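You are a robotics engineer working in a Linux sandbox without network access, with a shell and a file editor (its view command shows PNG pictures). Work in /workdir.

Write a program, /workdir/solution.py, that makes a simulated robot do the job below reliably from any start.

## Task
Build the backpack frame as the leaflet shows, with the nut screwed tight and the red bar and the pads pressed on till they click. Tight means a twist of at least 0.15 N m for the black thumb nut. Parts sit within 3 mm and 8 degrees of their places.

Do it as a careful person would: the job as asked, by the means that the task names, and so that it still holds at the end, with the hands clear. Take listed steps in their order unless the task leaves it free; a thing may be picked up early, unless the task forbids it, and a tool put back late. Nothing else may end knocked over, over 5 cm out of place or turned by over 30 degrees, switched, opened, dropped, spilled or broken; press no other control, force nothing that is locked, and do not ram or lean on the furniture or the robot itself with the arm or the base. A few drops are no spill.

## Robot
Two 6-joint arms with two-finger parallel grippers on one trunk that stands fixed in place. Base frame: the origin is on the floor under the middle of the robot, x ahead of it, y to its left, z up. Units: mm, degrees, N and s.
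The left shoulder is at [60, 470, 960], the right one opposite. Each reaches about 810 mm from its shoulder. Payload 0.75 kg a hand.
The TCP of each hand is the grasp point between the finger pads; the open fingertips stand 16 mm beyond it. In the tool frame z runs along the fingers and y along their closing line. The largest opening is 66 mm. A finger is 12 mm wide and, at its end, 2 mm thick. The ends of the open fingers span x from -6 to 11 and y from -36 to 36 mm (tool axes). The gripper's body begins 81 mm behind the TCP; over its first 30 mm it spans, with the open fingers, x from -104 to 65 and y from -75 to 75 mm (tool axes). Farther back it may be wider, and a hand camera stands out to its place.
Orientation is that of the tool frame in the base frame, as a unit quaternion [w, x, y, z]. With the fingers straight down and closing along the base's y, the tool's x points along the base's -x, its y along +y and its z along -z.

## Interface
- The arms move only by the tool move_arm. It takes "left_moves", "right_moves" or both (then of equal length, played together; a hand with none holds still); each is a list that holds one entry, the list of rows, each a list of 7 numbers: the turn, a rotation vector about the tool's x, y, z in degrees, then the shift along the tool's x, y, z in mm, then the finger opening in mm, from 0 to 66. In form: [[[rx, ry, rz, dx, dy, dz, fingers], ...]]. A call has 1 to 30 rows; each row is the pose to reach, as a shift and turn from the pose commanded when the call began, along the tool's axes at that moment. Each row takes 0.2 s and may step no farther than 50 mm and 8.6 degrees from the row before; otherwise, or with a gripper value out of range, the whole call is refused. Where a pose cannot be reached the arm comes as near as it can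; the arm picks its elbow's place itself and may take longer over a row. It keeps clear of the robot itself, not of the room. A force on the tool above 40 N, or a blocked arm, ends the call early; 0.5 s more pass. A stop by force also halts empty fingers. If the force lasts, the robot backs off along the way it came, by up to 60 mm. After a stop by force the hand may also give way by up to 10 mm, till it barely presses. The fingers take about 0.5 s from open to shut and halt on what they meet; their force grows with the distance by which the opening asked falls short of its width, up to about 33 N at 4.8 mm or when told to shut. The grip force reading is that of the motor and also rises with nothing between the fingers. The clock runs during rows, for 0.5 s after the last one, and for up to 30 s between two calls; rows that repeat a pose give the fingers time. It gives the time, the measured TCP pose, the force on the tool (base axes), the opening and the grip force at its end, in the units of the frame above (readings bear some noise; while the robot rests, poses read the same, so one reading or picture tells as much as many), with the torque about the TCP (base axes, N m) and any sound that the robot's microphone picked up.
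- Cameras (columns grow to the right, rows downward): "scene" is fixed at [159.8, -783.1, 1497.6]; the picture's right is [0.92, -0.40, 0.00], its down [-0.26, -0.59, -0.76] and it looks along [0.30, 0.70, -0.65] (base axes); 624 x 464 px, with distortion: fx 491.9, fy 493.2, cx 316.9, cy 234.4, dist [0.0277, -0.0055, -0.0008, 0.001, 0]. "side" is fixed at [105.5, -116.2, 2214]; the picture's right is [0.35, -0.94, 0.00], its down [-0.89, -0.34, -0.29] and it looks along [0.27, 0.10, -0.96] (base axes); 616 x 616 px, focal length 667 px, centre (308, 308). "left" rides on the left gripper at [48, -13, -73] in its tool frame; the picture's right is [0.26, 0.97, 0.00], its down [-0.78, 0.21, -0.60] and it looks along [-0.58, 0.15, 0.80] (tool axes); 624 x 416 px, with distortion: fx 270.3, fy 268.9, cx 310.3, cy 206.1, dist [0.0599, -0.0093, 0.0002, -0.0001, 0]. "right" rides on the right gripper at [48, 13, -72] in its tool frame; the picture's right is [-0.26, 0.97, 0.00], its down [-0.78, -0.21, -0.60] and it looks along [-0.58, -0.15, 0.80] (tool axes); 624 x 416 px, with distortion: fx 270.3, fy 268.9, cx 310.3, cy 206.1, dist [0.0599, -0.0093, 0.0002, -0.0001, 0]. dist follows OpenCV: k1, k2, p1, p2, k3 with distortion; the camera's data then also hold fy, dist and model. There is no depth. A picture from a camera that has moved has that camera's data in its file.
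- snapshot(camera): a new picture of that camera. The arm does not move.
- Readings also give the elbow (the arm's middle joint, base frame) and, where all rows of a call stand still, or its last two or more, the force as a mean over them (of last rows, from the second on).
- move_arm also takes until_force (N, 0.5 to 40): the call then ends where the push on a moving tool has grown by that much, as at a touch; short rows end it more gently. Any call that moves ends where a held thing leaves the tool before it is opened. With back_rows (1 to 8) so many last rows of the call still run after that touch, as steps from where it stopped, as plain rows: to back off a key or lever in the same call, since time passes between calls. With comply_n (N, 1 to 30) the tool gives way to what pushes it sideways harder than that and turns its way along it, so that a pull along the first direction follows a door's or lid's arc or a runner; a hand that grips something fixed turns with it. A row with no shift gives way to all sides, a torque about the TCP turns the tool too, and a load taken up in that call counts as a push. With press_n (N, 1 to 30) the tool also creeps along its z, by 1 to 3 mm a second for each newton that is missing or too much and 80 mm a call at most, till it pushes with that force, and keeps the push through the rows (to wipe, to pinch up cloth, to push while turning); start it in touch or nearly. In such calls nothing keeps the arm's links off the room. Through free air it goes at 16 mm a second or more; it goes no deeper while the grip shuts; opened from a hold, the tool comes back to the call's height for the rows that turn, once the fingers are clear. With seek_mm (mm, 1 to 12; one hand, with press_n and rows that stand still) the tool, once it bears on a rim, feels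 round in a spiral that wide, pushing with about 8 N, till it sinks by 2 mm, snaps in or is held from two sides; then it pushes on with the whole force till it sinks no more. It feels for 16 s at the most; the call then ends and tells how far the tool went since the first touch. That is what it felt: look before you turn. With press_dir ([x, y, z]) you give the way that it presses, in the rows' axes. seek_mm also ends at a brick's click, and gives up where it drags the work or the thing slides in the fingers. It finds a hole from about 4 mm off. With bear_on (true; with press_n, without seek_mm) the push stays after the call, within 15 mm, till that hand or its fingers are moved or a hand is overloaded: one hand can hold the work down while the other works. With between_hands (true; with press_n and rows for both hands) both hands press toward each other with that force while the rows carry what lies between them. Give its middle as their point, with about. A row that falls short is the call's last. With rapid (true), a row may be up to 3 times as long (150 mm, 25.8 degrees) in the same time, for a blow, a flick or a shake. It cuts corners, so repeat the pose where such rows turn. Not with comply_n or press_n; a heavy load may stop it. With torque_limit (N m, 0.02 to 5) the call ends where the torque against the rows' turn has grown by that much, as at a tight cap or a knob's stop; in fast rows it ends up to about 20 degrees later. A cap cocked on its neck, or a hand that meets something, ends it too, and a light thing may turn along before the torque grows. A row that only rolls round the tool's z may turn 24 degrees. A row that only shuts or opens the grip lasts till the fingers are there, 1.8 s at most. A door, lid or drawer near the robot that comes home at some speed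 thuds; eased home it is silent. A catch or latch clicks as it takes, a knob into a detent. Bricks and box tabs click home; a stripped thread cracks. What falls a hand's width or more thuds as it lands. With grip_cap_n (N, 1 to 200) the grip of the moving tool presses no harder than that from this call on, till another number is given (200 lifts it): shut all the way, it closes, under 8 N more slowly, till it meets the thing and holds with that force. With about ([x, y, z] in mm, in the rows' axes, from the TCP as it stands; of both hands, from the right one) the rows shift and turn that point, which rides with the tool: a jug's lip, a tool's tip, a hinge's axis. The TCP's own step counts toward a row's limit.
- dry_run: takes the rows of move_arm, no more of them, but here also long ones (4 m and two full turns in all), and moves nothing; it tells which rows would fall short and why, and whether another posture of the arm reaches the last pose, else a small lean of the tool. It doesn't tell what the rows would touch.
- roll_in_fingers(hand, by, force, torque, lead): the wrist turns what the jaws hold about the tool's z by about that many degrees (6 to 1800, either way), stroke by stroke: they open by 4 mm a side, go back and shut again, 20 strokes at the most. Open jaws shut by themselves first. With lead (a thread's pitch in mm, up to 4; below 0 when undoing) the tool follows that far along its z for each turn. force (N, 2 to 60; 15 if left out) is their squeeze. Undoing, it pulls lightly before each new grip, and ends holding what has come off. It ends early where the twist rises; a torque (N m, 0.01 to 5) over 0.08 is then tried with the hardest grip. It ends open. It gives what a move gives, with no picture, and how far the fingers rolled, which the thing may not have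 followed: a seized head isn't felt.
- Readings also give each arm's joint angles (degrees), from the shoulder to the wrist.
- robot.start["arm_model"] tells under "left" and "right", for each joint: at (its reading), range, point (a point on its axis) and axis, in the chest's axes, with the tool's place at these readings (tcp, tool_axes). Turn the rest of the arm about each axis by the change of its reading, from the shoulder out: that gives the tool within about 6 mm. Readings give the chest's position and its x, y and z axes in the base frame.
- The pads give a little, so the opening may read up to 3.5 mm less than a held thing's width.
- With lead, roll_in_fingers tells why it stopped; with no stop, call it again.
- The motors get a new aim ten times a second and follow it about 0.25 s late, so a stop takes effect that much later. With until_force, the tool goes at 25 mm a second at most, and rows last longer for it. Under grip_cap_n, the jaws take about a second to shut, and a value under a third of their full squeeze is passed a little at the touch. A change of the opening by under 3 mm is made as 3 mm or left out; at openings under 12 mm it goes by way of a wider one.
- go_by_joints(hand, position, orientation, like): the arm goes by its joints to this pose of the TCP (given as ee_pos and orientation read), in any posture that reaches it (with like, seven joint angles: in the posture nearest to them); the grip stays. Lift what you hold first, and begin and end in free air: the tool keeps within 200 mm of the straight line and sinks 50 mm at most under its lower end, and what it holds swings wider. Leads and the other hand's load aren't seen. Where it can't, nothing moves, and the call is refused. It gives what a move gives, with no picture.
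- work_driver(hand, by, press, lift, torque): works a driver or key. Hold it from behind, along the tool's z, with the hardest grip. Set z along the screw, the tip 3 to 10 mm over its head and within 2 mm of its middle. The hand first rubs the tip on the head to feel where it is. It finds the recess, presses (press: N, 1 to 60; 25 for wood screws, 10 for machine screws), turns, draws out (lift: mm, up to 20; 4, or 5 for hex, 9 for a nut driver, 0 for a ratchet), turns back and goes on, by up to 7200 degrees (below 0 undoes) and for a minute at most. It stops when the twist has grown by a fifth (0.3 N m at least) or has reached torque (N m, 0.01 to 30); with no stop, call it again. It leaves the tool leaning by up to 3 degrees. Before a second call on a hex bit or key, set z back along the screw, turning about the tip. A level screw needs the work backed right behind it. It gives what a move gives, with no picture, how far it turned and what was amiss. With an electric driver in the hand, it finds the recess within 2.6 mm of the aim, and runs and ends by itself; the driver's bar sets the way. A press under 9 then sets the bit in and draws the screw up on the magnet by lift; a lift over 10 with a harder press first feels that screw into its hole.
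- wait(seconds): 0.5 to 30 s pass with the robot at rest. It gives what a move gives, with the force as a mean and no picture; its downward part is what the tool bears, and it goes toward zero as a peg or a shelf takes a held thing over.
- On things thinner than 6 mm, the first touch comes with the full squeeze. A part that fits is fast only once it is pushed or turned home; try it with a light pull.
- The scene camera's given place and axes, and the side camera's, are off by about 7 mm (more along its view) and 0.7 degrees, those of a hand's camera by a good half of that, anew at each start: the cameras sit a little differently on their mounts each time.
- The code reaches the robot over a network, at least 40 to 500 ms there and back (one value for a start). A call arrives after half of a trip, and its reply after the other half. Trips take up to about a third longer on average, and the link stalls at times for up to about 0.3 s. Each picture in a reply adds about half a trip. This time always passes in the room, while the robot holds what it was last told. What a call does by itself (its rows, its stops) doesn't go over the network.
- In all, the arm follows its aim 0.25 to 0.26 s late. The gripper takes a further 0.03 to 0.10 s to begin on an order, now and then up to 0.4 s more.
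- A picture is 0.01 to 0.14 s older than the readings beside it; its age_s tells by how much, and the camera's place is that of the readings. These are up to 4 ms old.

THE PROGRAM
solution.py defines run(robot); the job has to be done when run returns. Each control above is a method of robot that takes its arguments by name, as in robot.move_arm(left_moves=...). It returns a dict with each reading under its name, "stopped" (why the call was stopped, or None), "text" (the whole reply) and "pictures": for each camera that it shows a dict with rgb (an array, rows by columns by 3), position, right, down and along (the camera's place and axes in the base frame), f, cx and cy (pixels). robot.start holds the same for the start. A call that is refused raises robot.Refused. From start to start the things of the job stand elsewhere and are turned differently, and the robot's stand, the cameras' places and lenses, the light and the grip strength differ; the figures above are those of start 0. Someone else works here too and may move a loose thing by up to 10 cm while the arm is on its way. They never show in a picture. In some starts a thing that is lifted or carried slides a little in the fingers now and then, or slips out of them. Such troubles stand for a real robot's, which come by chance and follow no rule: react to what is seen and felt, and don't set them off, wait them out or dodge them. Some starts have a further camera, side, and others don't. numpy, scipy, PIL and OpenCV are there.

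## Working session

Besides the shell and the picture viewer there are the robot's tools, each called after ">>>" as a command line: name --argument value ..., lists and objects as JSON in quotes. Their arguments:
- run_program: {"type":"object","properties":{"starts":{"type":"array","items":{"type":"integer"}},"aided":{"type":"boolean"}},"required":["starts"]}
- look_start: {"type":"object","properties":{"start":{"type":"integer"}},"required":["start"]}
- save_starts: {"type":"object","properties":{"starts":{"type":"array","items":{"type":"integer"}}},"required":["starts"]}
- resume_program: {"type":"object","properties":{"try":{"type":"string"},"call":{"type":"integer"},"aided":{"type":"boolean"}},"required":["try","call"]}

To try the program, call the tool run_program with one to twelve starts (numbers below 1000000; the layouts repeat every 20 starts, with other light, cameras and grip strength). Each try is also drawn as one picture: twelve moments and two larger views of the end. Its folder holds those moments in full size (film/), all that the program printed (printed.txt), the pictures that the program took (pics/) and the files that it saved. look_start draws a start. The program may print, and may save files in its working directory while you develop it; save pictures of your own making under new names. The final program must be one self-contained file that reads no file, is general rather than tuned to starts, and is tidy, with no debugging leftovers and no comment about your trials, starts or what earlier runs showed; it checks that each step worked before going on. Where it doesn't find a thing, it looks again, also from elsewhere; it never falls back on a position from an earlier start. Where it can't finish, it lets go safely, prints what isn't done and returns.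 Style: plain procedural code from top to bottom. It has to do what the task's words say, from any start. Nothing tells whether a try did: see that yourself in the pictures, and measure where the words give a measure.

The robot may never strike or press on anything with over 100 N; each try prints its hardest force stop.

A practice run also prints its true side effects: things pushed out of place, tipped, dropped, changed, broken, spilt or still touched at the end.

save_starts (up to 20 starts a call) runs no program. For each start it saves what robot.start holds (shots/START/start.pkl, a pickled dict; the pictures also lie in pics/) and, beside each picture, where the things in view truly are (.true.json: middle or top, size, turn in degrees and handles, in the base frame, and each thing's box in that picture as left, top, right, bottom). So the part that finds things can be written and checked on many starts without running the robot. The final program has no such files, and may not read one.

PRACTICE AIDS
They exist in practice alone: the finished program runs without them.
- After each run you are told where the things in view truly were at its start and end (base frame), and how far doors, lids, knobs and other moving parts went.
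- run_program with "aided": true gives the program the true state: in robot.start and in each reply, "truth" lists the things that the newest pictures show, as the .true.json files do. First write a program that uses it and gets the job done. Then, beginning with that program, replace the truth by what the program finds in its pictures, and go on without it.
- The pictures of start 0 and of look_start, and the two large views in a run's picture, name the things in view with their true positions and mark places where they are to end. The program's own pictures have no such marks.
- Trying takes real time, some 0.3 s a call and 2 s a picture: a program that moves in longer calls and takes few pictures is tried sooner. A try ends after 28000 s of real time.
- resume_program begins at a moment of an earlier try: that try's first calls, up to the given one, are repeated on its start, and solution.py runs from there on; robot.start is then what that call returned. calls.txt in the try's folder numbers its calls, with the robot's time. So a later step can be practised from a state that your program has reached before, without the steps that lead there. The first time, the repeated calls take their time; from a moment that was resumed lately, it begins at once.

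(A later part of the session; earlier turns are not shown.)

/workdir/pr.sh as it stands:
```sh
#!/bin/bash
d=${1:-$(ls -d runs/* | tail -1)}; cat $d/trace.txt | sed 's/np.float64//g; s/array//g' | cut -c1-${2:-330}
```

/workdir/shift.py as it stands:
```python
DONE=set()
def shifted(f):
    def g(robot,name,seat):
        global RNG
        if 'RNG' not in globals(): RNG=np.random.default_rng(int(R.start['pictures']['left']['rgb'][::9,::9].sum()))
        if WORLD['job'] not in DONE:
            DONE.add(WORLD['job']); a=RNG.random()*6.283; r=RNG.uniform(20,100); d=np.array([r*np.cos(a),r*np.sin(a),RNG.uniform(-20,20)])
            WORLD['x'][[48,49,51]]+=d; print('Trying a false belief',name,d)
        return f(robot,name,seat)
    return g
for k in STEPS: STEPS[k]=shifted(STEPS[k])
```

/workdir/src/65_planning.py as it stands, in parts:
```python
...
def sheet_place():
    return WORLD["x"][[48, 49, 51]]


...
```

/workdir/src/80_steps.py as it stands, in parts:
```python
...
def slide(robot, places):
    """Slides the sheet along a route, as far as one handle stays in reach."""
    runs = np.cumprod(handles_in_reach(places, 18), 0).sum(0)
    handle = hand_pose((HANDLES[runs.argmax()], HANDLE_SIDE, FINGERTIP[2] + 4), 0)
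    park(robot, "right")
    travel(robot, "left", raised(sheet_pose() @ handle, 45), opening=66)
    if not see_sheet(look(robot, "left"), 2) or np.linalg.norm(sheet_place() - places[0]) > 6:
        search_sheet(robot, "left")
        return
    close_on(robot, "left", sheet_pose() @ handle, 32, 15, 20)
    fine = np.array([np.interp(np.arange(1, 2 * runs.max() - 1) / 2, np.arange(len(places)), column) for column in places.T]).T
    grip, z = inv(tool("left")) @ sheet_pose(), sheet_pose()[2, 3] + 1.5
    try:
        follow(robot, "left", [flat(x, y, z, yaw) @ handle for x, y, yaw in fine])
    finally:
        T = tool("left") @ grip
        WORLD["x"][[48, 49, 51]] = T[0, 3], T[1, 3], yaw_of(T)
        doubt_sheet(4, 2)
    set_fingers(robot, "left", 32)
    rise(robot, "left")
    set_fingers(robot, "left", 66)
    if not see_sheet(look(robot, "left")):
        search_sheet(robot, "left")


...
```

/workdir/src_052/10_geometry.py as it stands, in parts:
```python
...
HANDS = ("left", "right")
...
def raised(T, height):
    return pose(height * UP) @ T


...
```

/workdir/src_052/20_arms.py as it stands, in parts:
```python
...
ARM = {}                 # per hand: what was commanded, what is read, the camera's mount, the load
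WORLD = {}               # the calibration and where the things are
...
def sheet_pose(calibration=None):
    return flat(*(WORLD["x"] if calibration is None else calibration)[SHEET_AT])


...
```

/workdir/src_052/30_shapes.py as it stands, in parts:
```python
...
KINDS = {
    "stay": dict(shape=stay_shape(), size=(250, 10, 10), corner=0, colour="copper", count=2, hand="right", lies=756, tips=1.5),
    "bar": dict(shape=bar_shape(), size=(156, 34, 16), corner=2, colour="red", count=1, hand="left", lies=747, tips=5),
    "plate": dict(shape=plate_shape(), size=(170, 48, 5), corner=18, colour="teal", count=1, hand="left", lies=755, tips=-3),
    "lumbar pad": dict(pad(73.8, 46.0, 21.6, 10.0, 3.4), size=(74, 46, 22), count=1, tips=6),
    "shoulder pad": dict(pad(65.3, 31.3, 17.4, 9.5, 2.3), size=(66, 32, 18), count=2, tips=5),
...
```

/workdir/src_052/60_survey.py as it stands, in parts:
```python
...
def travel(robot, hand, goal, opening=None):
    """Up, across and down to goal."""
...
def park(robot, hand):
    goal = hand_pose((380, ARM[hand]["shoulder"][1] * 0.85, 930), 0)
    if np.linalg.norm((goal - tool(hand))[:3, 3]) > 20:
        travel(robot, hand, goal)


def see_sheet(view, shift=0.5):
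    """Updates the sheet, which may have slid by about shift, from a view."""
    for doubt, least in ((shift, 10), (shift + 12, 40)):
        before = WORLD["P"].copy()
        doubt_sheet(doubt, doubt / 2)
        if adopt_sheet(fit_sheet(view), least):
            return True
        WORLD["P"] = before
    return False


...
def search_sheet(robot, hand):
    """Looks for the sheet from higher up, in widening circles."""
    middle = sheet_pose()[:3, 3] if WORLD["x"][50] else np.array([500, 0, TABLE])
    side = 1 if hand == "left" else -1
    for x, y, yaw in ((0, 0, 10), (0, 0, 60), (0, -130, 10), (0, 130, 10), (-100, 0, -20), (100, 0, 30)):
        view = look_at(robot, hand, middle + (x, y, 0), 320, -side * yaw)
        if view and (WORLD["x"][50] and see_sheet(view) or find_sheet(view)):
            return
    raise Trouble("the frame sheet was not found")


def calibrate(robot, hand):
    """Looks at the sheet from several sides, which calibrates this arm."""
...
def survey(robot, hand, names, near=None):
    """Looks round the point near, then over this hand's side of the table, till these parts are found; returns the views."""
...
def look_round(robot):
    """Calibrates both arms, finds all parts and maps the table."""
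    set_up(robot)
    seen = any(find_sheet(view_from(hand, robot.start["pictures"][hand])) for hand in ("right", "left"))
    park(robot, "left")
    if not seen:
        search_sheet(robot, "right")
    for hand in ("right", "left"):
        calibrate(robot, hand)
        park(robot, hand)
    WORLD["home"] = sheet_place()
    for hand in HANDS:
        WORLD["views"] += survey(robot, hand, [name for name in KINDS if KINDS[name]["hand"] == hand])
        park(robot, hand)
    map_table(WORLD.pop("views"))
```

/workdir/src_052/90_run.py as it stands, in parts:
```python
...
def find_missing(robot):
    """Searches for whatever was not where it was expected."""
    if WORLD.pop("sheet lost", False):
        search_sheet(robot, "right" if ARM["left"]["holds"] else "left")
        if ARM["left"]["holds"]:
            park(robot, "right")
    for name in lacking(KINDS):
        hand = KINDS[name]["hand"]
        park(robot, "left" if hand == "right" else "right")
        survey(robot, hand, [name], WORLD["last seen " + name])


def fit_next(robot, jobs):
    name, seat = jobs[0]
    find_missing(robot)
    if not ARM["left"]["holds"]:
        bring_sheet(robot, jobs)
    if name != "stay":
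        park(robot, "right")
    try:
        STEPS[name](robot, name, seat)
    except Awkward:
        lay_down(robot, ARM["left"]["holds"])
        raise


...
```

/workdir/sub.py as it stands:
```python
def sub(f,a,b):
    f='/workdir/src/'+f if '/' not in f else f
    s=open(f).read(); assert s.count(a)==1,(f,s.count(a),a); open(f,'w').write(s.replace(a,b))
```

```bash
cd /workdir && ./pr.sh runs/054_start187 170 | sed -n '/==== plate/,$p' | head -50;  ./pr.sh runs/054_start194 170 | sed -n '/==== bar/,$p' | head -100; ./pr.sh runs/054_start195 170 | sed -n '/==== bar/,$p' | head -50
```

```text
==== plate
checkpoint job3 183 t 400.1
  slide [ 416.4    1.8 -158.9] [ 356.4  -28.2 -103.9] 12
   186 sheet True 282 0.97 [-0.1 -0.1  0.4  0.0 -0.0  0.1] -> [ 416.5    2.1  743.0 -158.8] [415, 4, 755]/-158/0
   191 grip miss [ 1.1  0.3  0.3] open 32 lean 0 w 19.3 q5 121
   196 sheet True 277 1.00 [-0.1 -0.1 -1.7 -0.1  0.2 -0.4] -> [ 353.4  -29.0  742.8 -104.3] [352, -27, 755]/-104/0
Trying a false belief plate [ 19.7 -69.3  -3.8]
   199 again plate 161 1.00 [ 1.0 -0.8 -0.4  0.0  0.3 -0.1] 1.3 [ 535.3  297.0  755.9]/-0.7/0.3 | [530, 300, 758]/-90/0
   202 grip miss [ 1.7  1.8  0.4] open 64 lean 0 w 46.8 q5 -18
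   204 held True 168 0.98 [ 0.2 -0.1 -0.4 -0.9 -0.3  0.2] X [ 1.4 -0.1 11.3] [ 0.2  0.9] w 46.8 | [528, 300, 799]/-90/1
   208 sheet False 42 0.31 [-25.3  -0.7  -0.1  -0.0   0.0   4.7] -> [ 373.1  -98.3  742.8 -108.2] [352, -27, 755]/-104/0
Trying again: the sheet is not where it was
  search sheet
   211 sheet False 19 0.12 [-14.2   0.6   0.0   0.0   0.0   2.5] -> [ 373.1  -98.3  742.8 -108.2] [352, -27, 755]/-104/0
   213 sheet False 50 0.46 [  1.2 -35.9   0.1  -0.0   0.0   4.0] -> [ 373.1  -98.3  742.8 -108.2] [352, -27, 755]/-104/0
   215 sheet False 8 0.07 [-2.5  2.7  0.1  0.0  0.0  0.6] -> [ 373.1  -98.3  742.8 -108.2] [352, -27, 755]/-104/0
   < 216 move_arm ['right hand out of reach, approached as far as the arm can: row 8 (row 8: the arm would meet the other arm; short by 6.0 mm and 0.0 degrees)', 'the lef
   < 217 go_by_joints ['the left forearm leant on something, up to 5 N'] w 46.8 65.7
   219 sheet False 32 0.19 [-9.0 -9.7  0.0 -0.0  0.0  4.2] -> [ 373.1  -98.3  742.8 -108.2] [352, -27, 755]/-104/0
   221 sheet False 24 0.37 [ -5.2 -36.9   0.0  -0.0   0.0   4.0] -> [ 373.1  -98.3  742.8 -108.2] [352, -27, 755]/-104/0
Stopped, as the frame sheet was not found. Not done: plate, nut, lumbar pad, shoulder pad, shoulder pad.
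   224 release [-196.3    5.1   17.7]/-87.4/4.1
  laid down plate [ 434.0   92.0  739.8]/165.0/0.0
==== bar
checkpoint job2 156 t 270.8
  slide [ 517.8   21.2 -124.0] [ 507.8   61.2 -159.0] 8
   161 sheet True 231 0.94 [-0.1  0.1 -0.0  0.0  0.0 -0.1] -> [ 517.9   21.2  743.1 -124.1] [522, 19, 755]/-125/0
   170 grip miss [ 1.0  1.8  0.5] open 32 lean 0 w 19.3 q5 74
   175 sheet True 228 0.97 [-0.5 -0.5  0.1  0.0 -0.0  0.0] -> [ 506.6   60.0  743.1 -159.0] [511, 58, 755]/-159/0
Trying a false belief bar [ 29.4 -12.2   3.9]
   178 again bar 119 0.75 [-0.6 -1.3  0.9  5.2  0.2  0.1] 2.3 [ 518.3  285.0  746.7]/-177.2/1.2 | [524, 283, 756]/92/0
   183 grip miss [ 1.2 -0.8  0.2] open 50 lean 0 w 32.5 q5 153
   185 held True 143 1.00 [-2.5  0.1 -9.6  0.3 10.3  0.1] X [-7.5  0.1 31.1] [-10.4  -0.3] w 32.5 | [525, 283, 789]/92/11
   189 sheet False 32 0.22 [24.5 15.9 -0.1 -0.0 -0.0 -4.0] -> [ 536.0   47.9  743.1 -155.1] [511, 58, 755]/-159/0
Trying again: the sheet is not where it was
  search sheet
   < 190 move_arm ['right hand out of reach, approached as far as the arm can: row 15 (row 15: the arm would meet the other arm; short by 15.0 mm and 1.0 degrees)'] w 32.
   193 sheet False 26 0.16 [11.8 -1.3  0.0 -0.0 -0.0 -0.5] -> [ 536.0   47.9  743.1 -155.1] [511, 58, 755]/-159/0
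   195 sheet False 16 0.11 [ 5.6  4.8 -0.0  0.0 -0.0 -0.2] -> [ 536.0   47.9  743.1 -155.1] [511, 58, 755]/-159/0
   < 196 move_arm ['right hand out of reach, approached as far as the arm can: row 4 (row 4: the arm would meet the other arm; short by 18.0 mm and 1.0 degrees)'] w 32.5 
   < REFUSED go_by_joints it found no way there; nothing moved
   < 198 move_arm ['right hand out of reach, approached as far as the arm can: row 1 (row 1: the arm would meet the other arm; short by 29.0 mm and 5.0 degrees)'] w 32.5 
   201 sheet True 93 0.99 [ 21.2 -23.5  -0.1   0.0  -0.0  -3.7] -> [ 507.0   60.3  743.1 -158.9] [511, 58, 755]/-159/0
   203 held True 139 1.00 [-0.3 -0.0 -1.4  0.2  2.0 -0.1] X [-6.9  0.1 32.4] [-12.3  -0.5] w 32.5 | [430, -1, 796]/-155/2
   207 sheet True 131 0.97 [ 0.3 -0.8  0.4  0.0  0.1  0.0] -> [ 506.5   60.6  743.2 -158.9] [511, 58, 755]/-159/0
   207 held True 139 1.00 [ 0.1  0.0 -0.0  0.0 -0.0 -0.0] X [-7.0  0.1 32.5] [-12.3  -0.5] w 32.5 | [396, 17, 801]/-159/1
      off [-0.2  0.1 47.9 -0.2 -0.2 -0.0]
   212 sheet True 106 0.98 [ 0.3  0.1 -0.2 -0.0 -0.0 -0.1] -> [ 506.3   60.4  743.2 -159.0] [511, 58, 755]/-159/0
   212 held True 137 1.00 [-0.7 -0.0 -2.0 -0.0  2.7 -0.0] X [-5.8  0.1 34.3] [-14.9  -0.5] w 32.5 | [397, 16, 768]/-159/3
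      off [-0.1  0.7 14.8  0.1  2.6  0.0]
   214 sheet True 105 0.98 [ 0.2 -0.2  0.2  0.0  0.0  0.1] -> [ 506.0   60.5  743.2 -158.9] [511, 58, 755]/-159/0
   214 held True 137 1.00 [ 0.0  0.0 -0.0  0.1  0.0 -0.0] X [-5.8  0.2 34.3] [-14.9  -0.6] w 32.5 | [396, 17, 768]/-159/0
      off [-0.1  0.4 15.3  0.2  0.3  0.1]
   217 lowered [ 0.2  0.2  0.4  0.1  0.1  0.2] F [ 0.7 -1.8  3.8] q5 18
Trying again: the bar did not click
   221 held True 136 1.00 [ 0.3  0.0  0.3  0.1 -0.9 -0.0] X [-6.2  0.2 34.1] [-14.1  -0.7] w 32.5 | [396, 16, 799]/-159/1
   223 sheet True 135 0.99 [-0.1 -0.1  0.2  0.0  0.0 -0.3] -> [ 506.0   60.6  743.2 -159.2] [510, 59, 755]/-160/0
   223 held True 136 1.00 [ 0.0 -0.0 -0.0 -0.0  0.0 -0.0] X [-6.2  0.2 34.1] [-14.1  -0.7] w 32.5 | [394, 17, 797]/-159/1
      off [-0.1 -1.4 44.8 -0.1  0.2  0.2]
   226 sheet True 106 0.99 [-0.2 -0.3  0.2  0.0  0.1  0.0] -> [ 505.9   60.8  743.2 -159.2] [510, 59, 755]/-160/0
   226 held True 137 1.00 [-0.1 -0.0  0.1 -0.0  0.1  0.0] X [-6.1  0.2 34.0] [-14.2  -0.7] w 32.5 | [395, 17, 769]/-160/1
      off [ 0.1 -0.7 16.4 -0.2  0.0 -0.2]
   231 lowered [-0.4  0.2  0.8 -0.1 -0.2  0.2] F [ 0.7 -1.6  2.7] q5 19
Trying again: the bar did not click
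   237 release [-242.7 -333.8   -2.1]/159.0/0.3
  laid down bar [ 614.0  458.0  740.2]/0.0/0.0
Trying again: the bar does not go on from this grip
   242 again bar 109 0.70 [ 0.4 -1.2  0.4  9.0 -0.1 -0.2] 1.4 [ 613.0  458.7  739.5]/-0.1/1.0 | [619, 455, 748]/-91/0
   248 grip miss [ 0.9  0.7  0.2] open 50 lean 0 w 32.5 q5 -4
   250 held True 159 0.99 [ 0.5 -0.0 -0.5  0.1 -0.2  0.0] X [ 3.1 -0.0 20.5] [ 0.1 -0.1] w 32.5 | [618, 453, 797]/-91/1
   252 sheet True 111 0.95 [ 0.7 -1.4  0.1 -0.0  0.0 -0.6] -> [ 504.7   61.8  743.2 -159.8] [509, 60, 755]/-160/0
   252 held True 160 0.99 [ 0.2  0.1 -0.3  0.0 -0.2 -0.1] X [  2.9   0.0  20.8] [ 0.3 -0.1] w 32.5 | [395, 15, 797]/-160/0
      off [ 4.1 -0.5 44.8  0.2 -0.4  0.3]
   256 sheet True 88 0.86 [-0.0 -0.2  0.0 -0.0  0.0  0.0] -> [ 504.6   62.0  743.2 -159.8] [509, 60, 755]/-160/0
   256 held True 157 0.98 [-0.1 -0.1  0.2 -0.2  0.1  0.0] X [ 3.0 -0.0 20.6] [ 0.2  0.1] w 32.5 | [395, 19, 767]/-160/0
      off [ 0.3  0.1 14.8 -0.3  0.3 -0.1]
   263 lowered [-0.6  0.1  3.5  0.2 -0.1 -0.1] F [-3.3  3.5  8.9] q5 12
   < 264 move_arm ['heard: snap'] w 32.5 65.5
   264 release [121.9  -0.5   2.5]/90.0/0.1
==== plate
checkpoint job3 266 t 457.0
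  slide [ 504.6   62.0 -159.8] [424.6  12.0 -79.8] 17
   269 sheet True 180 0.92 [-0.9  0.2 -0.1  0.0 -0.0 -0.3] -> [ 505.5   62.2  743.2 -160.0] [509, 60, 755]/-160/0
   276 grip miss [ 0.6  0.4  0.1] open 32 lean 0 w 19.3 q5 116
   282 sheet True 183 0.98 [ 0.1 -0.4 -0.0 -0.0 -0.0 -0.0] -> [424.0  10.7 743.2 -80.6] [428, 9, 755]/-81/0
Trying a false belief plate [-70.4 -37.2 -11.6]
   285 again plate 169 0.99 [-0.4  0.7  0.3 -0.0  0.3  0.0] 0.8 [ 624.3  353.2  756.2]/0.6/0.3 | [630, 350, 758]/-90/0
   290 grip miss [ 0.8  1.8  0.2] open 64 lean 0 w 46.8 q5 -16
   292 held True 173 0.97 [ 0.4 -0.1 -0.3 -1.0 -0.3  0.2] X [ 2.3 -0.1 11.2] [ 0.0  1.0] w 46.8 | [630, 349, 798]/-90/1
   295 sheet False 12 0.11 [-9.4 12.0  0.0  0.0  0.0  2.1] -> [353.6 -26.6 743.2 -92.2] [428, 9, 755]/-81/0
Trying again: the sheet is not where it was
  search sheet
   < 297 move_arm ['right hand out of reach, approached as far as the arm can: row 16 (row 16: the arm would meet the other arm; short by 17.0 mm and 0.0 degrees)'] w 46.
   300 sheet False 23 0.15 [ 3.0 -1.3 -0.0 -0.0 -0.0  2.5] -> [353.6 -26.6 743.2 -92.2] [428, 9, 755]/-81/0
   302 sheet False 17 0.15 [ 2.2  3.1 -0.1  0.0 -0.0  0.6] -> [353.6 -26.6 743.2 -92.2] [428, 9, 755]/-81/0
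   < 303 move_arm ['right hand out of reach, approached as far as the arm can: row 5 (row 5: the arm would meet the other arm; short by 3.0 mm and 0.0 degrees)'] w 46.8 6
   < 305 move_arm ['right hand out of reach, approached as far as the arm can: row 1 (row 1: the arm would meet the other arm; short by 4.0 mm and 3.0 degrees)'] w 46.8 6
   < 307 move_arm ['right hand out of reach, approached as far as the arm can: row 1 (row 1: the arm would meet the other arm; short by 18.0 mm and 4.0 degrees)'] w 46.8 
Stopped, as the frame sheet was not found. Not done: plate, nut, lumbar pad, shoulder pad, shoulder pad.
   310 release [-183.6  161.0   12.2]/92.0/2.0
  laid down plate [ 518.0  152.0  740.2]/0.0/0.0
==== bar
checkpoint job2 171 t 350.4
Trying a false belief bar [ 46.0 -34.8 -11.5]
   176 again bar 110 0.70 [ 0.0 -0.4  0.9  6.3 -0.2 -0.0] 1.9 [ 592.3  385.7  746.7]/-0.7/0.2 | [592, 386, 756]/-91/0
   182 grip miss [ 2.4  3.5  0.5] open 50 lean 0 w 31.1 q5 -10
   184 held True 151 0.92 [ 0.5  0.0 -0.1  0.2 -0.2  0.3] X [-13.7   0.0  17.1] [ 0.6 -0.2] w 31.1 | [592, 385, 799]/-90/0
   186 sheet False 56 0.51 [-7.4 -6.1  0.2  0.0 -0.0 11.9] -> [ 504.6   91.5  743.3 -130.0] [460, 127, 755]/-118/0
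Trying again: the sheet is not where it was
  search sheet
   < 187 move_arm ['right hand out of reach, approached as far as the arm can: row 15 (row 15: the arm would meet the other arm; short by 28.0 mm and 1.0 degrees)'] w 31.
   < 189 move_arm ['right hand out of reach, approached as far as the arm can: row 1 (row 1: the arm would meet the other arm; short by 5.0 mm and 3.0 degrees)'] w 31.1 6
   < 191 move_arm ['right hand out of reach, approached as far as the arm can: row 1 (row 1: the arm would meet the other arm; short by 7.0 mm and 2.0 degrees)'] w 31.1 6
   < 193 move_arm ['right hand out of reach, approached as far as the arm can: row 1 (row 1: the arm would meet the other arm; short by 23.0 mm and 2.0 degrees)'] w 31.1 
   < 195 move_arm ['right hand out of reach, approached as far as the arm can: row 1 (row 1: the arm would meet the other arm; short by 22.0 mm and 4.0 degrees)'] w 31.1 
   < 197 move_arm ['right hand out of reach, approached as far as the arm can: row 1 (row 1: the arm would meet the other arm; short by 20.0 mm and 4.0 degrees)'] w 31.1 
Stopped, as the frame sheet was not found. Not done: bar, plate, nut, lumbar pad, shoulder pad, shoulder pad.
   < 198 move_arm ['left hand out of reach, approached as far as the arm can: row 1 (row 1: the arm would meet the other arm; short by 18.0 mm and 2.0 degrees)'] w 31.1 6
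Trying again: the left arm stopped short
   < 200 move_arm ['left hand out of reach, approached as far as the arm can: row 1 (row 1: the arm would meet the other arm; short by 11.0 mm and 1.0 degrees)'] w 31.1 6
Trying again: the left arm stopped short
   204 release [   6.2 -137.1    7.6]/10.4/0.8
  laid down bar [ 392.0  176.0  740.3]/-120.0/0.0
```

```bash
cd /workdir && ./pr.sh runs/054_start184 170 | sed -n '/==== stay/,$p' | head -70
```

```text
==== stay
checkpoint job0 43 t 97.9
Trying a false belief stay [-1.1 43.6  7.6]
   47 again stay 102 0.90 [-0.1 -1.1 -1.4 -0.0  0.8  0.7] 1.5 [ 575.7 -407.6  757.2]/24.9/1.1 | [575, -406, 761]/115/90 [600, -460, 761]/115/90
   49 again stay 89 1.00 [ 0.4 -0.6  0.5 -0.0  0.4  0.3] 0.7 [ 576.3 -407.8  757.1]/25.3/1.1 | [575, -406, 761]/115/90 [600, -460, 761]/115/90
   54 grip miss [ 0.6  0.8  0.1] open 30 lean 20 w 8.5 q5 -51
   58 held True 42 1.00 [-1.1 -0.1 -0.3  0.0  0.1 -0.2] X [-84.3  -0.1  51.0] [-19.9  -0.0] w 8.5 | 
   62 held True 45 1.00 [ 0.5 -0.8  2.4 -0.0 -1.9 -0.4] X [-85.6  -0.9  48.9] [-18.1   0.0] w 8.5 | 
   63 sheet True 251 0.99 [43.8 -4.6  1.0  0.0 -0.2 -7.6] -> [521.5 -20.9 743.3 -90.2] [520, -20, 755]/-90/0
   63 stay 13 1.00 [-0.1  0.8  2.2  0.0 -1.2  0.3] [  9.2 -55.1  21.1] [256.8 -22.5   9.6] tip sighted [481, -152, 759]/-173/87 [600, -460, 761]/115/90
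   67 held True 46 1.00 [ 0.2 -0.3  0.5 -0.0 -0.2 -0.1] X [-86.6  -0.4  46.5] [-16.7   0.0] w 8.5 | 
   68 sheet True 253 0.98 [ 0.1 -0.2  0.1 -0.0 -0.0 -0.0] -> [521.6 -21.3 743.3 -90.2] [520, -20, 755]/-90/0
   68 stay 12 1.00 [-0.0  0.2  1.0  0.0 -0.5  0.1] [ 45.3 -62.2  13.1] [295.3 -62.3  11.1] tip sighted [458, -190, 755]/180/89 [600, -460, 761]/115/90
   72 sheet True 255 0.99 [ 0.2  0.0  0.2 -0.0 -0.0  0.0] -> [521.7 -21.5 743.3 -90.1] [520, -20, 755]/-90/0
   72 stay 30 0.80 [-0.3  0.4  0.0  0.0 -0.2 -0.3] [ -4.0 -62.1   4.4] [246.0 -62.9   6.7] F [-6.7 -4.8  1.5]
   74 sheet True 254 0.99 [ 0.1 -0.1  0.2 -0.0 -0.0 -0.0] -> [521.6 -21.5 743.3 -90.1] [520, -20, 755]/-90/0
   74 stay 39 0.82 [ 0.0 -0.1 -0.6  0.0 -0.3 -0.0] [-52.2 -62.0   5.5] [197.8 -62.4   5.2] F [-7.1 -3.0  2.2]
   76 sheet True 249 0.97 [-0.0  0.0  0.2 -0.0 -0.0  0.0] -> [521.6 -21.4 743.3 -90.1] [520, -20, 755]/-90/0
   76 stay 53 0.85 [ 0.1 -0.1 -0.3 -0.0  0.0  0.2] [-98.9 -61.5   5.2] [151.1 -61.4   6.9] F [-6.6 -5.1  2.0]
   78 sheet True 250 0.96 [-1.8  0.9  0.1  0.0 -0.0 -0.2] -> [522.4 -19.6 743.3 -90.3] [521, -18, 755]/-90/0
   78 stay 48 0.83 [-0.1 -0.2  0.0 -0.0  0.0 -0.1] [-136.5  -61.5    4.2] [113.5 -61.1   7.1] F [-7.8 -6.8  2.6]
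   78 release [-11.5 -61.3   0.6]/-179.9/0.7
   82 sheet True 290 0.97 [-0.9  0.3  0.2 -0.0  0.1  0.1] -> [522.7 -18.9 743.3 -90.2] [521, -18, 755]/-90/0
   82 again stay 76 1.00 [ 0.9 -0.3 -0.9 -0.0  0.6  0.3] 1.5 [461.6  -7.1 742.7]/90.0/1.1 | [460, -6, 749]/-180/90 [600, -460, 761]/115/90
==== stay
checkpoint job1 82 t 168.7
  slide [522.7 -18.9 -90.2] [ 512.7  -18.9 -100.2] 3
   87 sheet True 340 0.95 [ 0.2  0.0  0.0  0.0  0.0 -0.0] -> [522.7 -19.1 743.3 -90.2] [521, -18, 755]/-90/0
   90 grip miss [ 1.1  2.5  0.1] open 32 lean 0 w 19.0 q5 50
   95 sheet True 333 0.99 [ 0.0  0.6  0.2  0.0 -0.0 -0.1] -> [515.1 -17.3 743.3 -99.5] [513, -16, 755]/-99/0
Trying a false belief stay [ 58.0  53.8 -15.7]
   99 again stay 104 0.91 [-0.4 -0.4  0.2 -0.0  0.5  0.3] 0.5 [ 601.4 -462.2  756.7]/25.1/0.6 | [455, 6, 749]/171/90 [600, -460, 761]/115/90
   101 again stay 92 1.00 [ 0.2 -0.6  1.5 -0.0  0.8  0.1] 1.3 [ 601.8 -462.5  757.9]/25.3/1.2 | [455, 6, 749]/171/90 [600, -460, 761]/115/90
   106 grip miss [ 0.8  1.0  0.3] open 30 lean 20 w 8.5 q5 -58
Trying again: the sheet lies too far off for this grip
Stopped, as the sheet cannot be brought to where the stay can be fitted. Not done: stay, bar, plate, nut, lumbar pad, shoulder pad, shoulder pad.
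   112 release [324.7 164.0  -0.3]/145.5/0.4
  laid down stay [ 584.0 -328.0  740.3]/30.0/0.0
```

```bash
cd /workdir && python - <<'P'
from sub import sub
sub('90_run.py','''        search_sheet(robot, "right" if ARM["left"]["holds"] else "left")
        if ARM["left"]["holds"]:
            park(robot, "right")
''','''        search_sheet(robot, "right" if ARM["left"]["holds"] else "left")
''')
sub('90_run.py','''        hand = KINDS[name]["hand"]
        park(robot, "left" if hand == "right" else "right")
        survey(robot, hand, [name], WORLD["last seen " + name])
''','''        make_way(robot, KINDS[name]["hand"])
        survey(robot, KINDS[name]["hand"], [name], WORLD["last seen " + name])
''')
sub('90_run.py','''    if name != "stay":
        park(robot, "right")
''','''    if name != "stay":
        make_way(robot, "left")
''')
sub('60_survey.py','''def see_sheet(''','''def make_way(robot, hand):
    """Parks the other arm, so that this hand has the table to itself."""
    park(robot, "left" if hand == "right" else "right")


def see_sheet(''')
sub('60_survey.py','''    side = 1 if hand == "left" else -1
    for x, y, yaw in ((0, 0, 10),''','''    side = 1 if hand == "left" else -1
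    make_way(robot, hand)
    for x, y, yaw in ((0, 0, 10),''')
sub('60_survey.py','''    park(robot, "left")
    if not seen:
        search_sheet(robot, "right")
    for hand in ("right", "left"):
        calibrate(robot, hand)
        park(robot, hand)
    WORLD["home"] = sheet_place()
    for hand in HANDS:
''','''    if not seen:
        search_sheet(robot, "right")
    for hand in ("right", "left"):
        make_way(robot, hand)
        calibrate(robot, hand)
    park(robot, "left")
    WORLD["home"] = sheet_place()
    for hand in HANDS:
''')
sub('80_steps.py','''    park(robot, "right")
    travel(robot, "left", raised(sheet_pose() @ handle, 45)''','''    make_way(robot, "left")
    travel(robot, "left", raised(sheet_pose() @ handle, 45)''')
P
grep -n "park(\|make_way(" src/*.py; sed -i 's/r=RNG.uniform(20,100)/r=RNG.uniform(20,100)*(1 if name!="stay" else 0.5)/' shift.py; ./mk.sh shift.py
```

```text
src/60_survey.py:59:def park(robot, hand):
src/60_survey.py:65:def make_way(robot, hand):
src/60_survey.py:67:    park(robot, "left" if hand == "right" else "right")
src/60_survey.py:92:    make_way(robot, hand)
src/60_survey.py:149:        make_way(robot, hand)
src/60_survey.py:151:    park(robot, "left")
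src/60_survey.py:155:        park(robot, hand)
src/80_steps.py:7:    make_way(robot, "left")
src/90_run.py:29:        make_way(robot, KINDS[name]["hand"])
src/90_run.py:39:        make_way(robot, "left")
src/90_run.py:65:        park(robot, hand)
```

>>> run_program --starts '[187,194,195,196]' --aided true

```text
start 187: the program ran to its end; ended at 1011 s after 462 calls; force stops 0; side effects: none; picture: runs/055_start187/film.png
truly, at the start (base frame, mm): frame stay middle [484.0, -422.0, 761.0], turned 90.0 degrees; frame stay middle [484.0, -482.0, 761.0], turned 90.0 degrees; teal hip plate middle [530.0, 300.0, 758.0], turned -90.0 degrees; red top bar middle [535.0, 215.0, 756.0], turned -90.0 degrees; black thumb nut middle [418.0, 193.0, 754.0], turned 90.0 degrees; shoulder pad middle [398.0, 303.0, 757.0], turned -90.0 degrees; shoulder pad middle [306.0, 375.0, 749.0], turned 45.0 degrees; lumbar pad middle [350.0, 208.0, 759.0], turned 0.0 degrees; pad board middle [470.0, 255.0, 748.0], turned -90.0 degrees; backpack frame sheet middle [470.0, -20.0, 755.0], turned -90.0 degrees
truly, at the end (base frame, mm): frame stay middle [400.0, 81.0, 749.0], turned 103.0 degrees; frame stay middle [428.0, -39.0, 749.0], turned 104.0 degrees; teal hip plate middle [482.0, 37.0, 759.0], turned -168.0 degrees; red top bar middle [284.0, -9.0, 752.0], turned -167.0 degrees; black thumb nut middle [483.0, 37.0, 768.0], turned 103.0 degrees; shoulder pad middle [387.0, 397.0, 749.0], turned 0.0 degrees; shoulder pad middle [306.0, 375.0, 749.0], turned 45.0 degrees; lumbar pad middle [420.0, 23.0, 755.0], turned 13.0 degrees; stay board middle [484.0, -452.0, 750.0], turned -90.0 degrees; pad board middle [470.0, 255.0, 748.0], turned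 -90.0 degrees; backpack frame sheet middle [403.0, 19.0, 755.0], turned -167.0 degrees; teal cord lock barrel middle [610.0, -745.0, 764.0], turned -90.0 degrees
Trying a false belief stay [ -2.6 -26.4 -12.1]
Trying a false belief stay [-5.2 22.1  4.3]
Trying a false belief bar [ 20.3 -18.9  -1.2]
Trying a false belief plate [ 19.7 -69.3  -3.8]
Trying again: the sheet is not where it was
Trying a false belief nut [-74.0  15.8  18.9]
Trying again: the sheet is not where it was
Trying a false belief lumbar pad [-56.5   3.1  16.8]
Trying again: the sheet is not where it was
Trying a false belief shoulder pad [-52.8  12.3  10.9]
Trying again: the sheet is not where it was
Stopped, as the frame sheet was not found. Not done: shoulder pad, shoulder pad.

start 194: the program ran to its end; ended at 1173 s after 649 calls; force stops 0; side effects: none; picture: runs/055_start194/film.png
truly, at the start (base frame, mm): frame stay middle [569.0, -334.0, 761.0], turned 75.0 degrees; frame stay middle [554.0, -393.0, 761.0], turned 75.0 degrees; teal hip plate middle [630.0, 350.0, 758.0], turned -90.0 degrees; red top bar middle [524.0, 283.0, 756.0], turned 92.0 degrees; black thumb nut middle [626.0, 211.0, 752.0], turned 82.0 degrees; shoulder pad middle [498.0, 353.0, 757.0], turned -90.0 degrees; shoulder pad middle [497.0, 432.0, 749.0], turned -15.0 degrees; lumbar pad middle [417.0, 210.0, 757.0], turned -105.0 degrees; pad board middle [570.0, 305.0, 748.0], turned -90.0 degrees; backpack frame sheet middle [570.0, 30.0, 755.0], turned -90.0 degrees
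truly, at the end (base frame, mm): frame stay middle [459.0, 128.0, 749.0], turned 109.0 degrees; frame stay middle [499.0, 11.0, 749.0], turned 109.0 degrees; teal hip plate middle [545.0, 93.0, 759.0], turned -162.0 degrees; red top bar middle [352.0, 26.0, 752.0], turned -161.0 degrees; black thumb nut middle [545.0, 92.0, 768.0], turned 96.0 degrees; shoulder pad middle [418.0, 20.0, 753.0], turned 19.0 degrees; shoulder pad middle [424.0, 438.0, 749.0], turned -1.0 degrees; lumbar pad middle [485.0, 72.0, 755.0], turned -162.0 degrees; stay board middle [561.0, -365.0, 750.0], turned -105.0 degrees; pad board middle [570.0, 305.0, 748.0], turned -90.0 degrees; backpack frame sheet middle [468.0, 66.0, 755.0], turned -161.0 degrees
Trying a false belief stay [-10.4  11.1 -17.4]
Trying a false belief stay [-29.6   1.2  11.6]
Trying a false belief bar [ 29.4 -12.2   3.9]
Trying again: the sheet is not where it was
Trying a false belief plate [-70.4 -37.2 -11.6]
Trying again: the sheet is not where it was
Trying a false belief nut [-25.7 -93.7  14.9]
Trying again: the nut cannot be fitted as it is held
Trying a false belief lumbar pad [ 64.8 -19.0  10.6]
Trying again: the sheet is not where it was
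Trying a false belief shoulder pad [-18.9  83.8  -2.1]
Trying again: the sheet is not where it was
Trying a false belief shoulder pad [-86.9 -32.9 -10.4]
Trying again: the sheet is not where it was
Trying again: the sheet is not where it was
Trying again: the sheet is not where it was
Trying again: the shoulder pad does not go on from this grip
Stopped, as the frame sheet was not found. Not done: shoulder pad.

start 195: the program ran to its end; ended at 1264 s after 611 calls; force stops 0; side effects: none; picture: runs/055_start195/film.png
truly, at the start (base frame, mm): frame stay middle [551.0, -286.0, 761.0], turned 66.0 degrees; frame stay middle [526.0, -340.0, 761.0], turned 66.0 degrees; teal hip plate middle [588.0, 471.0, 758.0], turned -91.0 degrees; red top bar middle [592.0, 386.0, 756.0], turned -91.0 degrees; black thumb nut middle [507.0, 331.0, 752.0], turned -142.0 degrees; shoulder pad middle [456.0, 476.0, 757.0], turned -91.0 degrees; shoulder pad middle [377.0, 467.0, 757.0], turned 163.0 degrees; lumbar pad middle [407.0, 381.0, 759.0], turned -1.0 degrees; backpack frame sheet middle [520.0, 130.0, 755.0], turned -90.0 degrees; pad board middle [528.0, 427.0, 748.0], turned -91.0 degrees
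truly, at the end (base frame, mm): frame stay middle [422.0, 172.0, 749.0], turned 145.0 degrees; frame stay middle [525.0, 102.0, 749.0], turned 145.0 degrees; teal hip plate middle [514.0, 195.0, 759.0], turned -126.0 degrees; red top bar middle [397.0, 28.0, 752.0], turned -125.0 degrees; black thumb nut middle [514.0, 195.0, 768.0], turned -146.0 degrees; shoulder pad middle [454.0, 61.0, 753.0], turned -125.0 degrees; shoulder pad middle [376.0, 291.0, 749.0], turned -180.0 degrees; lumbar pad middle [477.0, 142.0, 755.0], turned 55.0 degrees; pad board middle [528.0, 427.0, 748.0], turned -91.0 degrees; stay board middle [538.0, -314.0, 750.0], turned -114.0 degrees; backpack frame sheet middle [467.0, 128.0, 755.0], turned -125.0 degrees; teal cord lock barrel middle [660.0, -595.0, 764.0], turned -90.0 degrees; red cord lock barrel middle [720.0, -595.0, 764.0], turned -90.0 degrees; barrel block middle [720.0, -595.0, 746.0], turned -90.0 degrees
Trying a false belief stay [ -2.7 -36.5   2.5]
Trying again: the sheet is not where it was
Trying a false belief stay [-44.9  15.0  -7.2]
Trying again: the sheet is not where it was
Trying a false belief bar [ 46.0 -34.8 -11.5]
Trying again: the bar is not where it was
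Trying a false belief plate [-31.1 -73.3   2.7]
Trying again: the sheet is not where it was
Trying a false belief nut [-15.4  33.0   8.8]
Trying again: the sheet is not where it was
Trying a false belief lumbar pad [ 88.9  25.4   1.9]
Trying again: the sheet is not where it was
Trying a false belief shoulder pad [ 60.8  24.3   7.5]
Trying again: the sheet is not where it was
Trying again: the shoulder pad sits badly in the fingers
Trying a false belief shoulder pad [ 97.8 -12.2  17.9]
Trying again: the sheet is not where it was
Stopped, as the frame sheet was not found. Not done: shoulder pad.

start 196: the program ran to its end; ended at 1122 s after 533 calls; force stops 0; side effects: none; picture: runs/055_start196/film.png
truly, at the start (base frame, mm): frame stay middle [511.0, -371.0, 761.0], turned 83.0 degrees; frame stay middle [504.0, -430.0, 761.0], turned 83.0 degrees; teal hip plate middle [530.0, 350.0, 758.0], turned -90.0 degrees; red top bar middle [535.0, 265.0, 756.0], turned -90.0 degrees; black thumb nut middle [476.0, 219.0, 754.0], turned -75.0 degrees; shoulder pad middle [398.0, 353.0, 757.0], turned -90.0 degrees; shoulder pad middle [303.0, 368.0, 755.0], turned -62.0 degrees; lumbar pad middle [370.0, 244.0, 759.0], turned 17.0 degrees; pad board middle [470.0, 305.0, 748.0], turned -90.0 degrees; backpack frame sheet middle [470.0, 30.0, 755.0], turned -90.0 degrees; leaflet middle [751.0, -68.0, 873.0], turned -85.0 degrees; lining middle [826.0, 337.0, 759.0], its own corners [[797.0, 398.0, 741.0], [723.0, 276.0, 752.0], [910.0, 333.0, 741.0], [832.0, 456.0, 741.0]], 30% lying open; stay board middle [508.0, -402.0, 750.0], turned -97.0 degrees
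truly, at the end (base frame, mm): frame stay middle [407.0, 114.0, 749.0], turned 121.0 degrees; frame stay middle [470.0, 7.0, 749.0], turned 121.0 degrees; teal hip plate middle [501.0, 96.0, 759.0], turned -150.0 degrees; red top bar middle [324.0, -7.0, 752.0], turned -149.0 degrees; black thumb nut middle [500.0, 97.0, 768.0], turned -87.0 degrees; shoulder pad middle [388.0, 433.0, 749.0], turned 0.0 degrees; shoulder pad middle [389.0, 0.0, 753.0], turned 30.0 degrees; lumbar pad middle [445.0, 64.0, 755.0], turned 30.0 degrees; stay board middle [508.0, -401.0, 750.0], turned -97.0 degrees; pad board middle [470.0, 305.0, 748.0], turned -90.0 degrees; backpack frame sheet middle [429.0, 55.0, 755.0], turned -149.0 degrees; teal cord lock barrel middle [610.0, -695.0, 764.0], turned -90.0 degrees; red cord lock barrel middle [670.0, -695.0, 764.0], turned -90.0 degrees
Trying a false belief stay [48.5 -9.9 -2.4]
Trying again: the sheet is not where it was
Trying a false belief stay [-20.0 -11.7 -17.7]
Trying again: the sheet is not where it was
Trying a false belief bar [  6.8  68.0 -14.2]
Trying again: the sheet is not where it was
Trying a false belief plate [-32.8  76.4 -16.8]
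Trying again: the sheet is not where it was
Trying a false belief nut [-15.9  59.2  13.5]
Trying again: the sheet is not where it was
Trying a false belief lumbar pad [ 72.7 -52.1  -2.4]
Trying again: the sheet is not where it was
Trying a false belief shoulder pad [ 59.2 -31.6  -8.1]
Trying again: the shoulder pad cannot be fitted as it is held
Trying a false belief shoulder pad [ 44.8 -27.7  -4.9]
Trying again: the sheet is not where it was
Stopped, as the frame sheet was not found. Not done: shoulder pad.
```

```bash
cd /workdir && for s in 187 194 195 196; do ./pr.sh runs/055_start$s 150 | tail -16; echo; done
```

```text
Trying a false belief shoulder pad [-52.8  12.3  10.9]
   436 again shoulder pad 57 0.77 [-0.4  1.7 -2.0  5.9  1.1  0.2] 2.0 [ 402.6  303.5  749.6]/89.5/2.1 | [398, 303, 757]/-90/0 [306, 375, 749]/45/0
   439 grip miss [ 1.4  0.4  0.1] open 48 lean 0 w 31.1 q5 66
   441 held True 140 0.96 [-0.2 -0.2 -1.8 -0.6  1.7  0.2] X [  4.1   0.2  22.2] [ 0.1 -0.6] w 31.1 | [397, 303, 798]/-90/0 [306, 375, 749]/45/0
   443 sheet False 10 0.08 [ 1.3 -0.6  0.1 -0.0  0.0  1.2] -> [ 351.8   29.9  742.9 -156.4] [403, 19, 755]/-167/0
Trying again: the sheet is not where it was
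  search sheet
   446 sheet False 73 0.45 [-15.1  26.3  -0.0   0.0  -0.0 -10.9] -> [ 351.8   29.9  742.9 -156.4] [403, 19, 755]/-167/0
   448 sheet False 45 0.29 [ -0.3  24.1  -0.1   0.0  -0.0 -10.7] -> [ 351.8   29.9  742.9 -156.4] [403, 19, 755]/-167/0
   450 sheet False 52 0.40 [-15.2  26.9  -0.1   0.0  -0.0 -10.9] -> [ 351.8   29.9  742.9 -156.4] [403, 19, 755]/-167/0
   452 sheet False 57 0.38 [  8.6  21.9  -0.3  -0.0   0.0 -10.9] -> [ 351.8   29.9  742.9 -156.4] [403, 19, 755]/-167/0
   454 sheet False 46 0.30 [ -1.3  23.8  -0.0   0.0   0.0 -10.7] -> [ 351.8   29.9  742.9 -156.4] [403, 19, 755]/-167/0
   456 sheet False 27 0.32 [  1.0  23.5  -0.0   0.0  -0.0 -11.1] -> [ 351.8   29.9  742.9 -156.4] [403, 19, 755]/-167/0
Stopped, as the frame sheet was not found. Not done: shoulder pad, shoulder pad.
   458 release [-183.8 -320.7   -1.5]/-23.3/1.0
  laid down shoulder pad [ 392.0  398.0  739.9]/180.0/0.0

   622 sheet False 79 0.52 [-3.0  0.2 -0.1 -0.0 -0.0 -0.1] -> [ 386.7   40.0  743.4 -160.7] [468, 66, 755]/-161/0
   624 sheet False 64 0.43 [-1.4 -0.2 -0.1 -0.0 -0.0  0.0] -> [ 386.7   40.0  743.4 -160.7] [468, 66, 755]/-161/0
   626 sheet True 64 0.74 [-0.6 -0.1  0.1 -0.0  0.0 -0.0] -> [ 387.0   40.1  743.4 -160.7] [468, 66, 755]/-161/0
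   630 release [-160.8 -367.3    3.9]/-19.8/1.1
  laid down shoulder pad [ 416.0  440.0  740.4]/180.0/0.0
Trying again: the shoulder pad does not go on from this grip
  slide [ 387.0   40.1 -160.7] [ 457.0   40.1 -165.7] 8
   635 sheet False 71 0.45 [ 1.8  0.3  0.2  0.0 -0.0  0.2] -> [ 387.0   40.1  743.4 -160.7] [468, 66, 755]/-161/0
  search sheet
   638 sheet False 77 0.51 [ 1.3  0.4  0.1  0.0  0.0 -0.2] -> [ 387.0   40.1  743.4 -160.7] [468, 66, 755]/-161/0
   640 sheet False 67 0.39 [ 3.4 -0.4  0.1  0.0  0.0 -0.0] -> [ 387.0   40.1  743.4 -160.7] [468, 66, 755]/-161/0
   642 sheet False 70 0.49 [-0.0  0.2  0.1 -0.0  0.0 -0.2] -> [ 387.0   40.1  743.4 -160.7] [468, 66, 755]/-161/0
   644 sheet False 72 0.55 [ 3.9 -0.1 -0.0 -0.0 -0.0 -0.0] -> [ 387.0   40.1  743.4 -160.7] [468, 66, 755]/-161/0
   646 sheet False 59 0.42 [-0.8  0.7  0.1 -0.0  0.0 -0.4] -> [ 387.0   40.1  743.4 -160.7] [468, 66, 755]/-161/0
   648 sheet False 58 0.58 [ 5.5  0.1  0.1  0.0  0.0 -0.1] -> [ 387.0   40.1  743.4 -160.7] [468, 66, 755]/-161/0
Stopped, as the frame sheet was not found. Not done: shoulder pad.

   575 again shoulder pad 64 0.79 [-0.5 -2.5 -1.0 -8.8  0.3 -0.3] 4.3 [ 377.8  467.5  748.8]/162.4/1.6 | [454, 61, 753]/-125/0 [377, 467, 757]/162/0
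   579 again shoulder pad 67 0.84 [ 0.0  1.0 -0.4  8.8 -0.3 -0.1] 0.5 [ 377.9  467.6  748.9]/162.6/2.9 | [454, 61, 753]/-125/0 [377, 467, 757]/162/0
   587 grip miss [ 1.0  0.3  0.2] open 48 lean 16 w 31.1 q5 9
   589 held True 155 0.92 [-0.6 -0.3 -1.4 -1.3  2.5 -0.6] X [  0.5   0.3  21.3] [16.2 -1.3] w 31.1 | [454, 61, 753]/-125/0 [379, 467, 798]/162/0
   591 sheet False 4 0.05 [ 3.0  6.3 -0.0 -0.0 -0.0 -2.4] -> [ 565.0  115.1  743.2 -107.2] [467, 128, 755]/-125/0
Trying again: the sheet is not where it was
  search sheet
   594 sheet False 60 0.51 [ -1.3 -12.3  -0.3  -0.0  -0.0  16.7] -> [ 565.0  115.1  743.2 -107.2] [467, 128, 755]/-125/0
   596 sheet False 43 0.35 [ -0.6 -11.1  -0.4  -0.0  -0.1  16.6] -> [ 565.0  115.1  743.2 -107.2] [467, 128, 755]/-125/0
   598 sheet False 51 0.52 [-0.2 -9.8 -0.3 -0.0 -0.0 16.6] -> [ 565.0  115.1  743.2 -107.2] [467, 128, 755]/-125/0
   600 sheet False 10 0.07 [ 2.5 -4.3 -0.0 -0.0 -0.0 -2.9] -> [ 565.0  115.1  743.2 -107.2] [467, 128, 755]/-125/0
   602 sheet False 47 0.32 [ -1.2 -10.9  -0.1  -0.0  -0.0  16.7] -> [ 565.0  115.1  743.2 -107.2] [467, 128, 755]/-125/0
   604 sheet False 43 0.56 [  0.8 -11.3  -0.1  -0.0  -0.0  16.9] -> [ 565.0  115.1  743.2 -107.2] [467, 128, 755]/-125/0
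Stopped, as the frame sheet was not found. Not done: shoulder pad.
   607 release [-112.9 -228.3    7.0]/-72.8/16.6
  laid down shoulder pad [ 380.0  290.0  740.2]/180.0/0.0

Trying a false belief shoulder pad [ 44.8 -27.7  -4.9]
   504 again shoulder pad 60 0.77 [ 0.4  1.2  0.5 10.8  3.8 -0.4] 1.3 [ 391.0  440.1  740.8]/148.7/2.0 | [398, 439, 749]/-32/0 [389, 0, 753]/30/0
   509 grip miss [ 0.9  1.6  0.1] open 48 lean 0 w 31.2 q5 27
   511 held True 141 0.97 [-0.1 -0.1 -2.0  0.1  1.4 -0.1] X [  2.9   0.1  21.1] [-0.3  0.1] w 31.2 | [399, 440, 798]/-32/0 [389, 0, 753]/30/0
   513 sheet False 32 0.29 [ 27.7 -23.5  -0.0  -0.0  -0.0   5.5] -> [ 468.4   27.4  743.1 -154.1] [429, 55, 755]/-149/0
Trying again: the sheet is not where it was
  search sheet
   516 sheet False 17 0.14 [  1.3 -11.3  -0.0  -0.0   0.0   3.8] -> [ 468.4   27.4  743.1 -154.1] [429, 55, 755]/-149/0
   518 sheet False 29 0.21 [ -5.8 -11.1  -0.0   0.0   0.0   4.3] -> [ 468.4   27.4  743.1 -154.1] [429, 55, 755]/-149/0
   520 sheet False 6 0.06 [ 5.4 -2.6  0.0 -0.0 -0.0  2.9] -> [ 468.4   27.4  743.1 -154.1] [429, 55, 755]/-149/0
   522 sheet False 23 0.15 [21.4 -7.3 -0.1 -0.0 -0.0  6.1] -> [ 468.4   27.4  743.1 -154.1] [429, 55, 755]/-149/0
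   524 sheet False 59 0.37 [ 25.6 -18.0  -0.0  -0.0  -0.0   4.7] -> [ 468.4   27.4  743.1 -154.1] [429, 55, 755]/-149/0
   526 sheet False 7 0.07 [-5.6 -2.4  0.0 -0.0  0.0 -0.8] -> [ 468.4   27.4  743.1 -154.1] [429, 55, 755]/-149/0
Stopped, as the frame sheet was not found. Not done: shoulder pad.
   529 release [ -97.5 -404.3   -0.4]/-25.7/0.3
  laid down shoulder pad [ 380.0  434.0  740.1]/180.0/0.0
```

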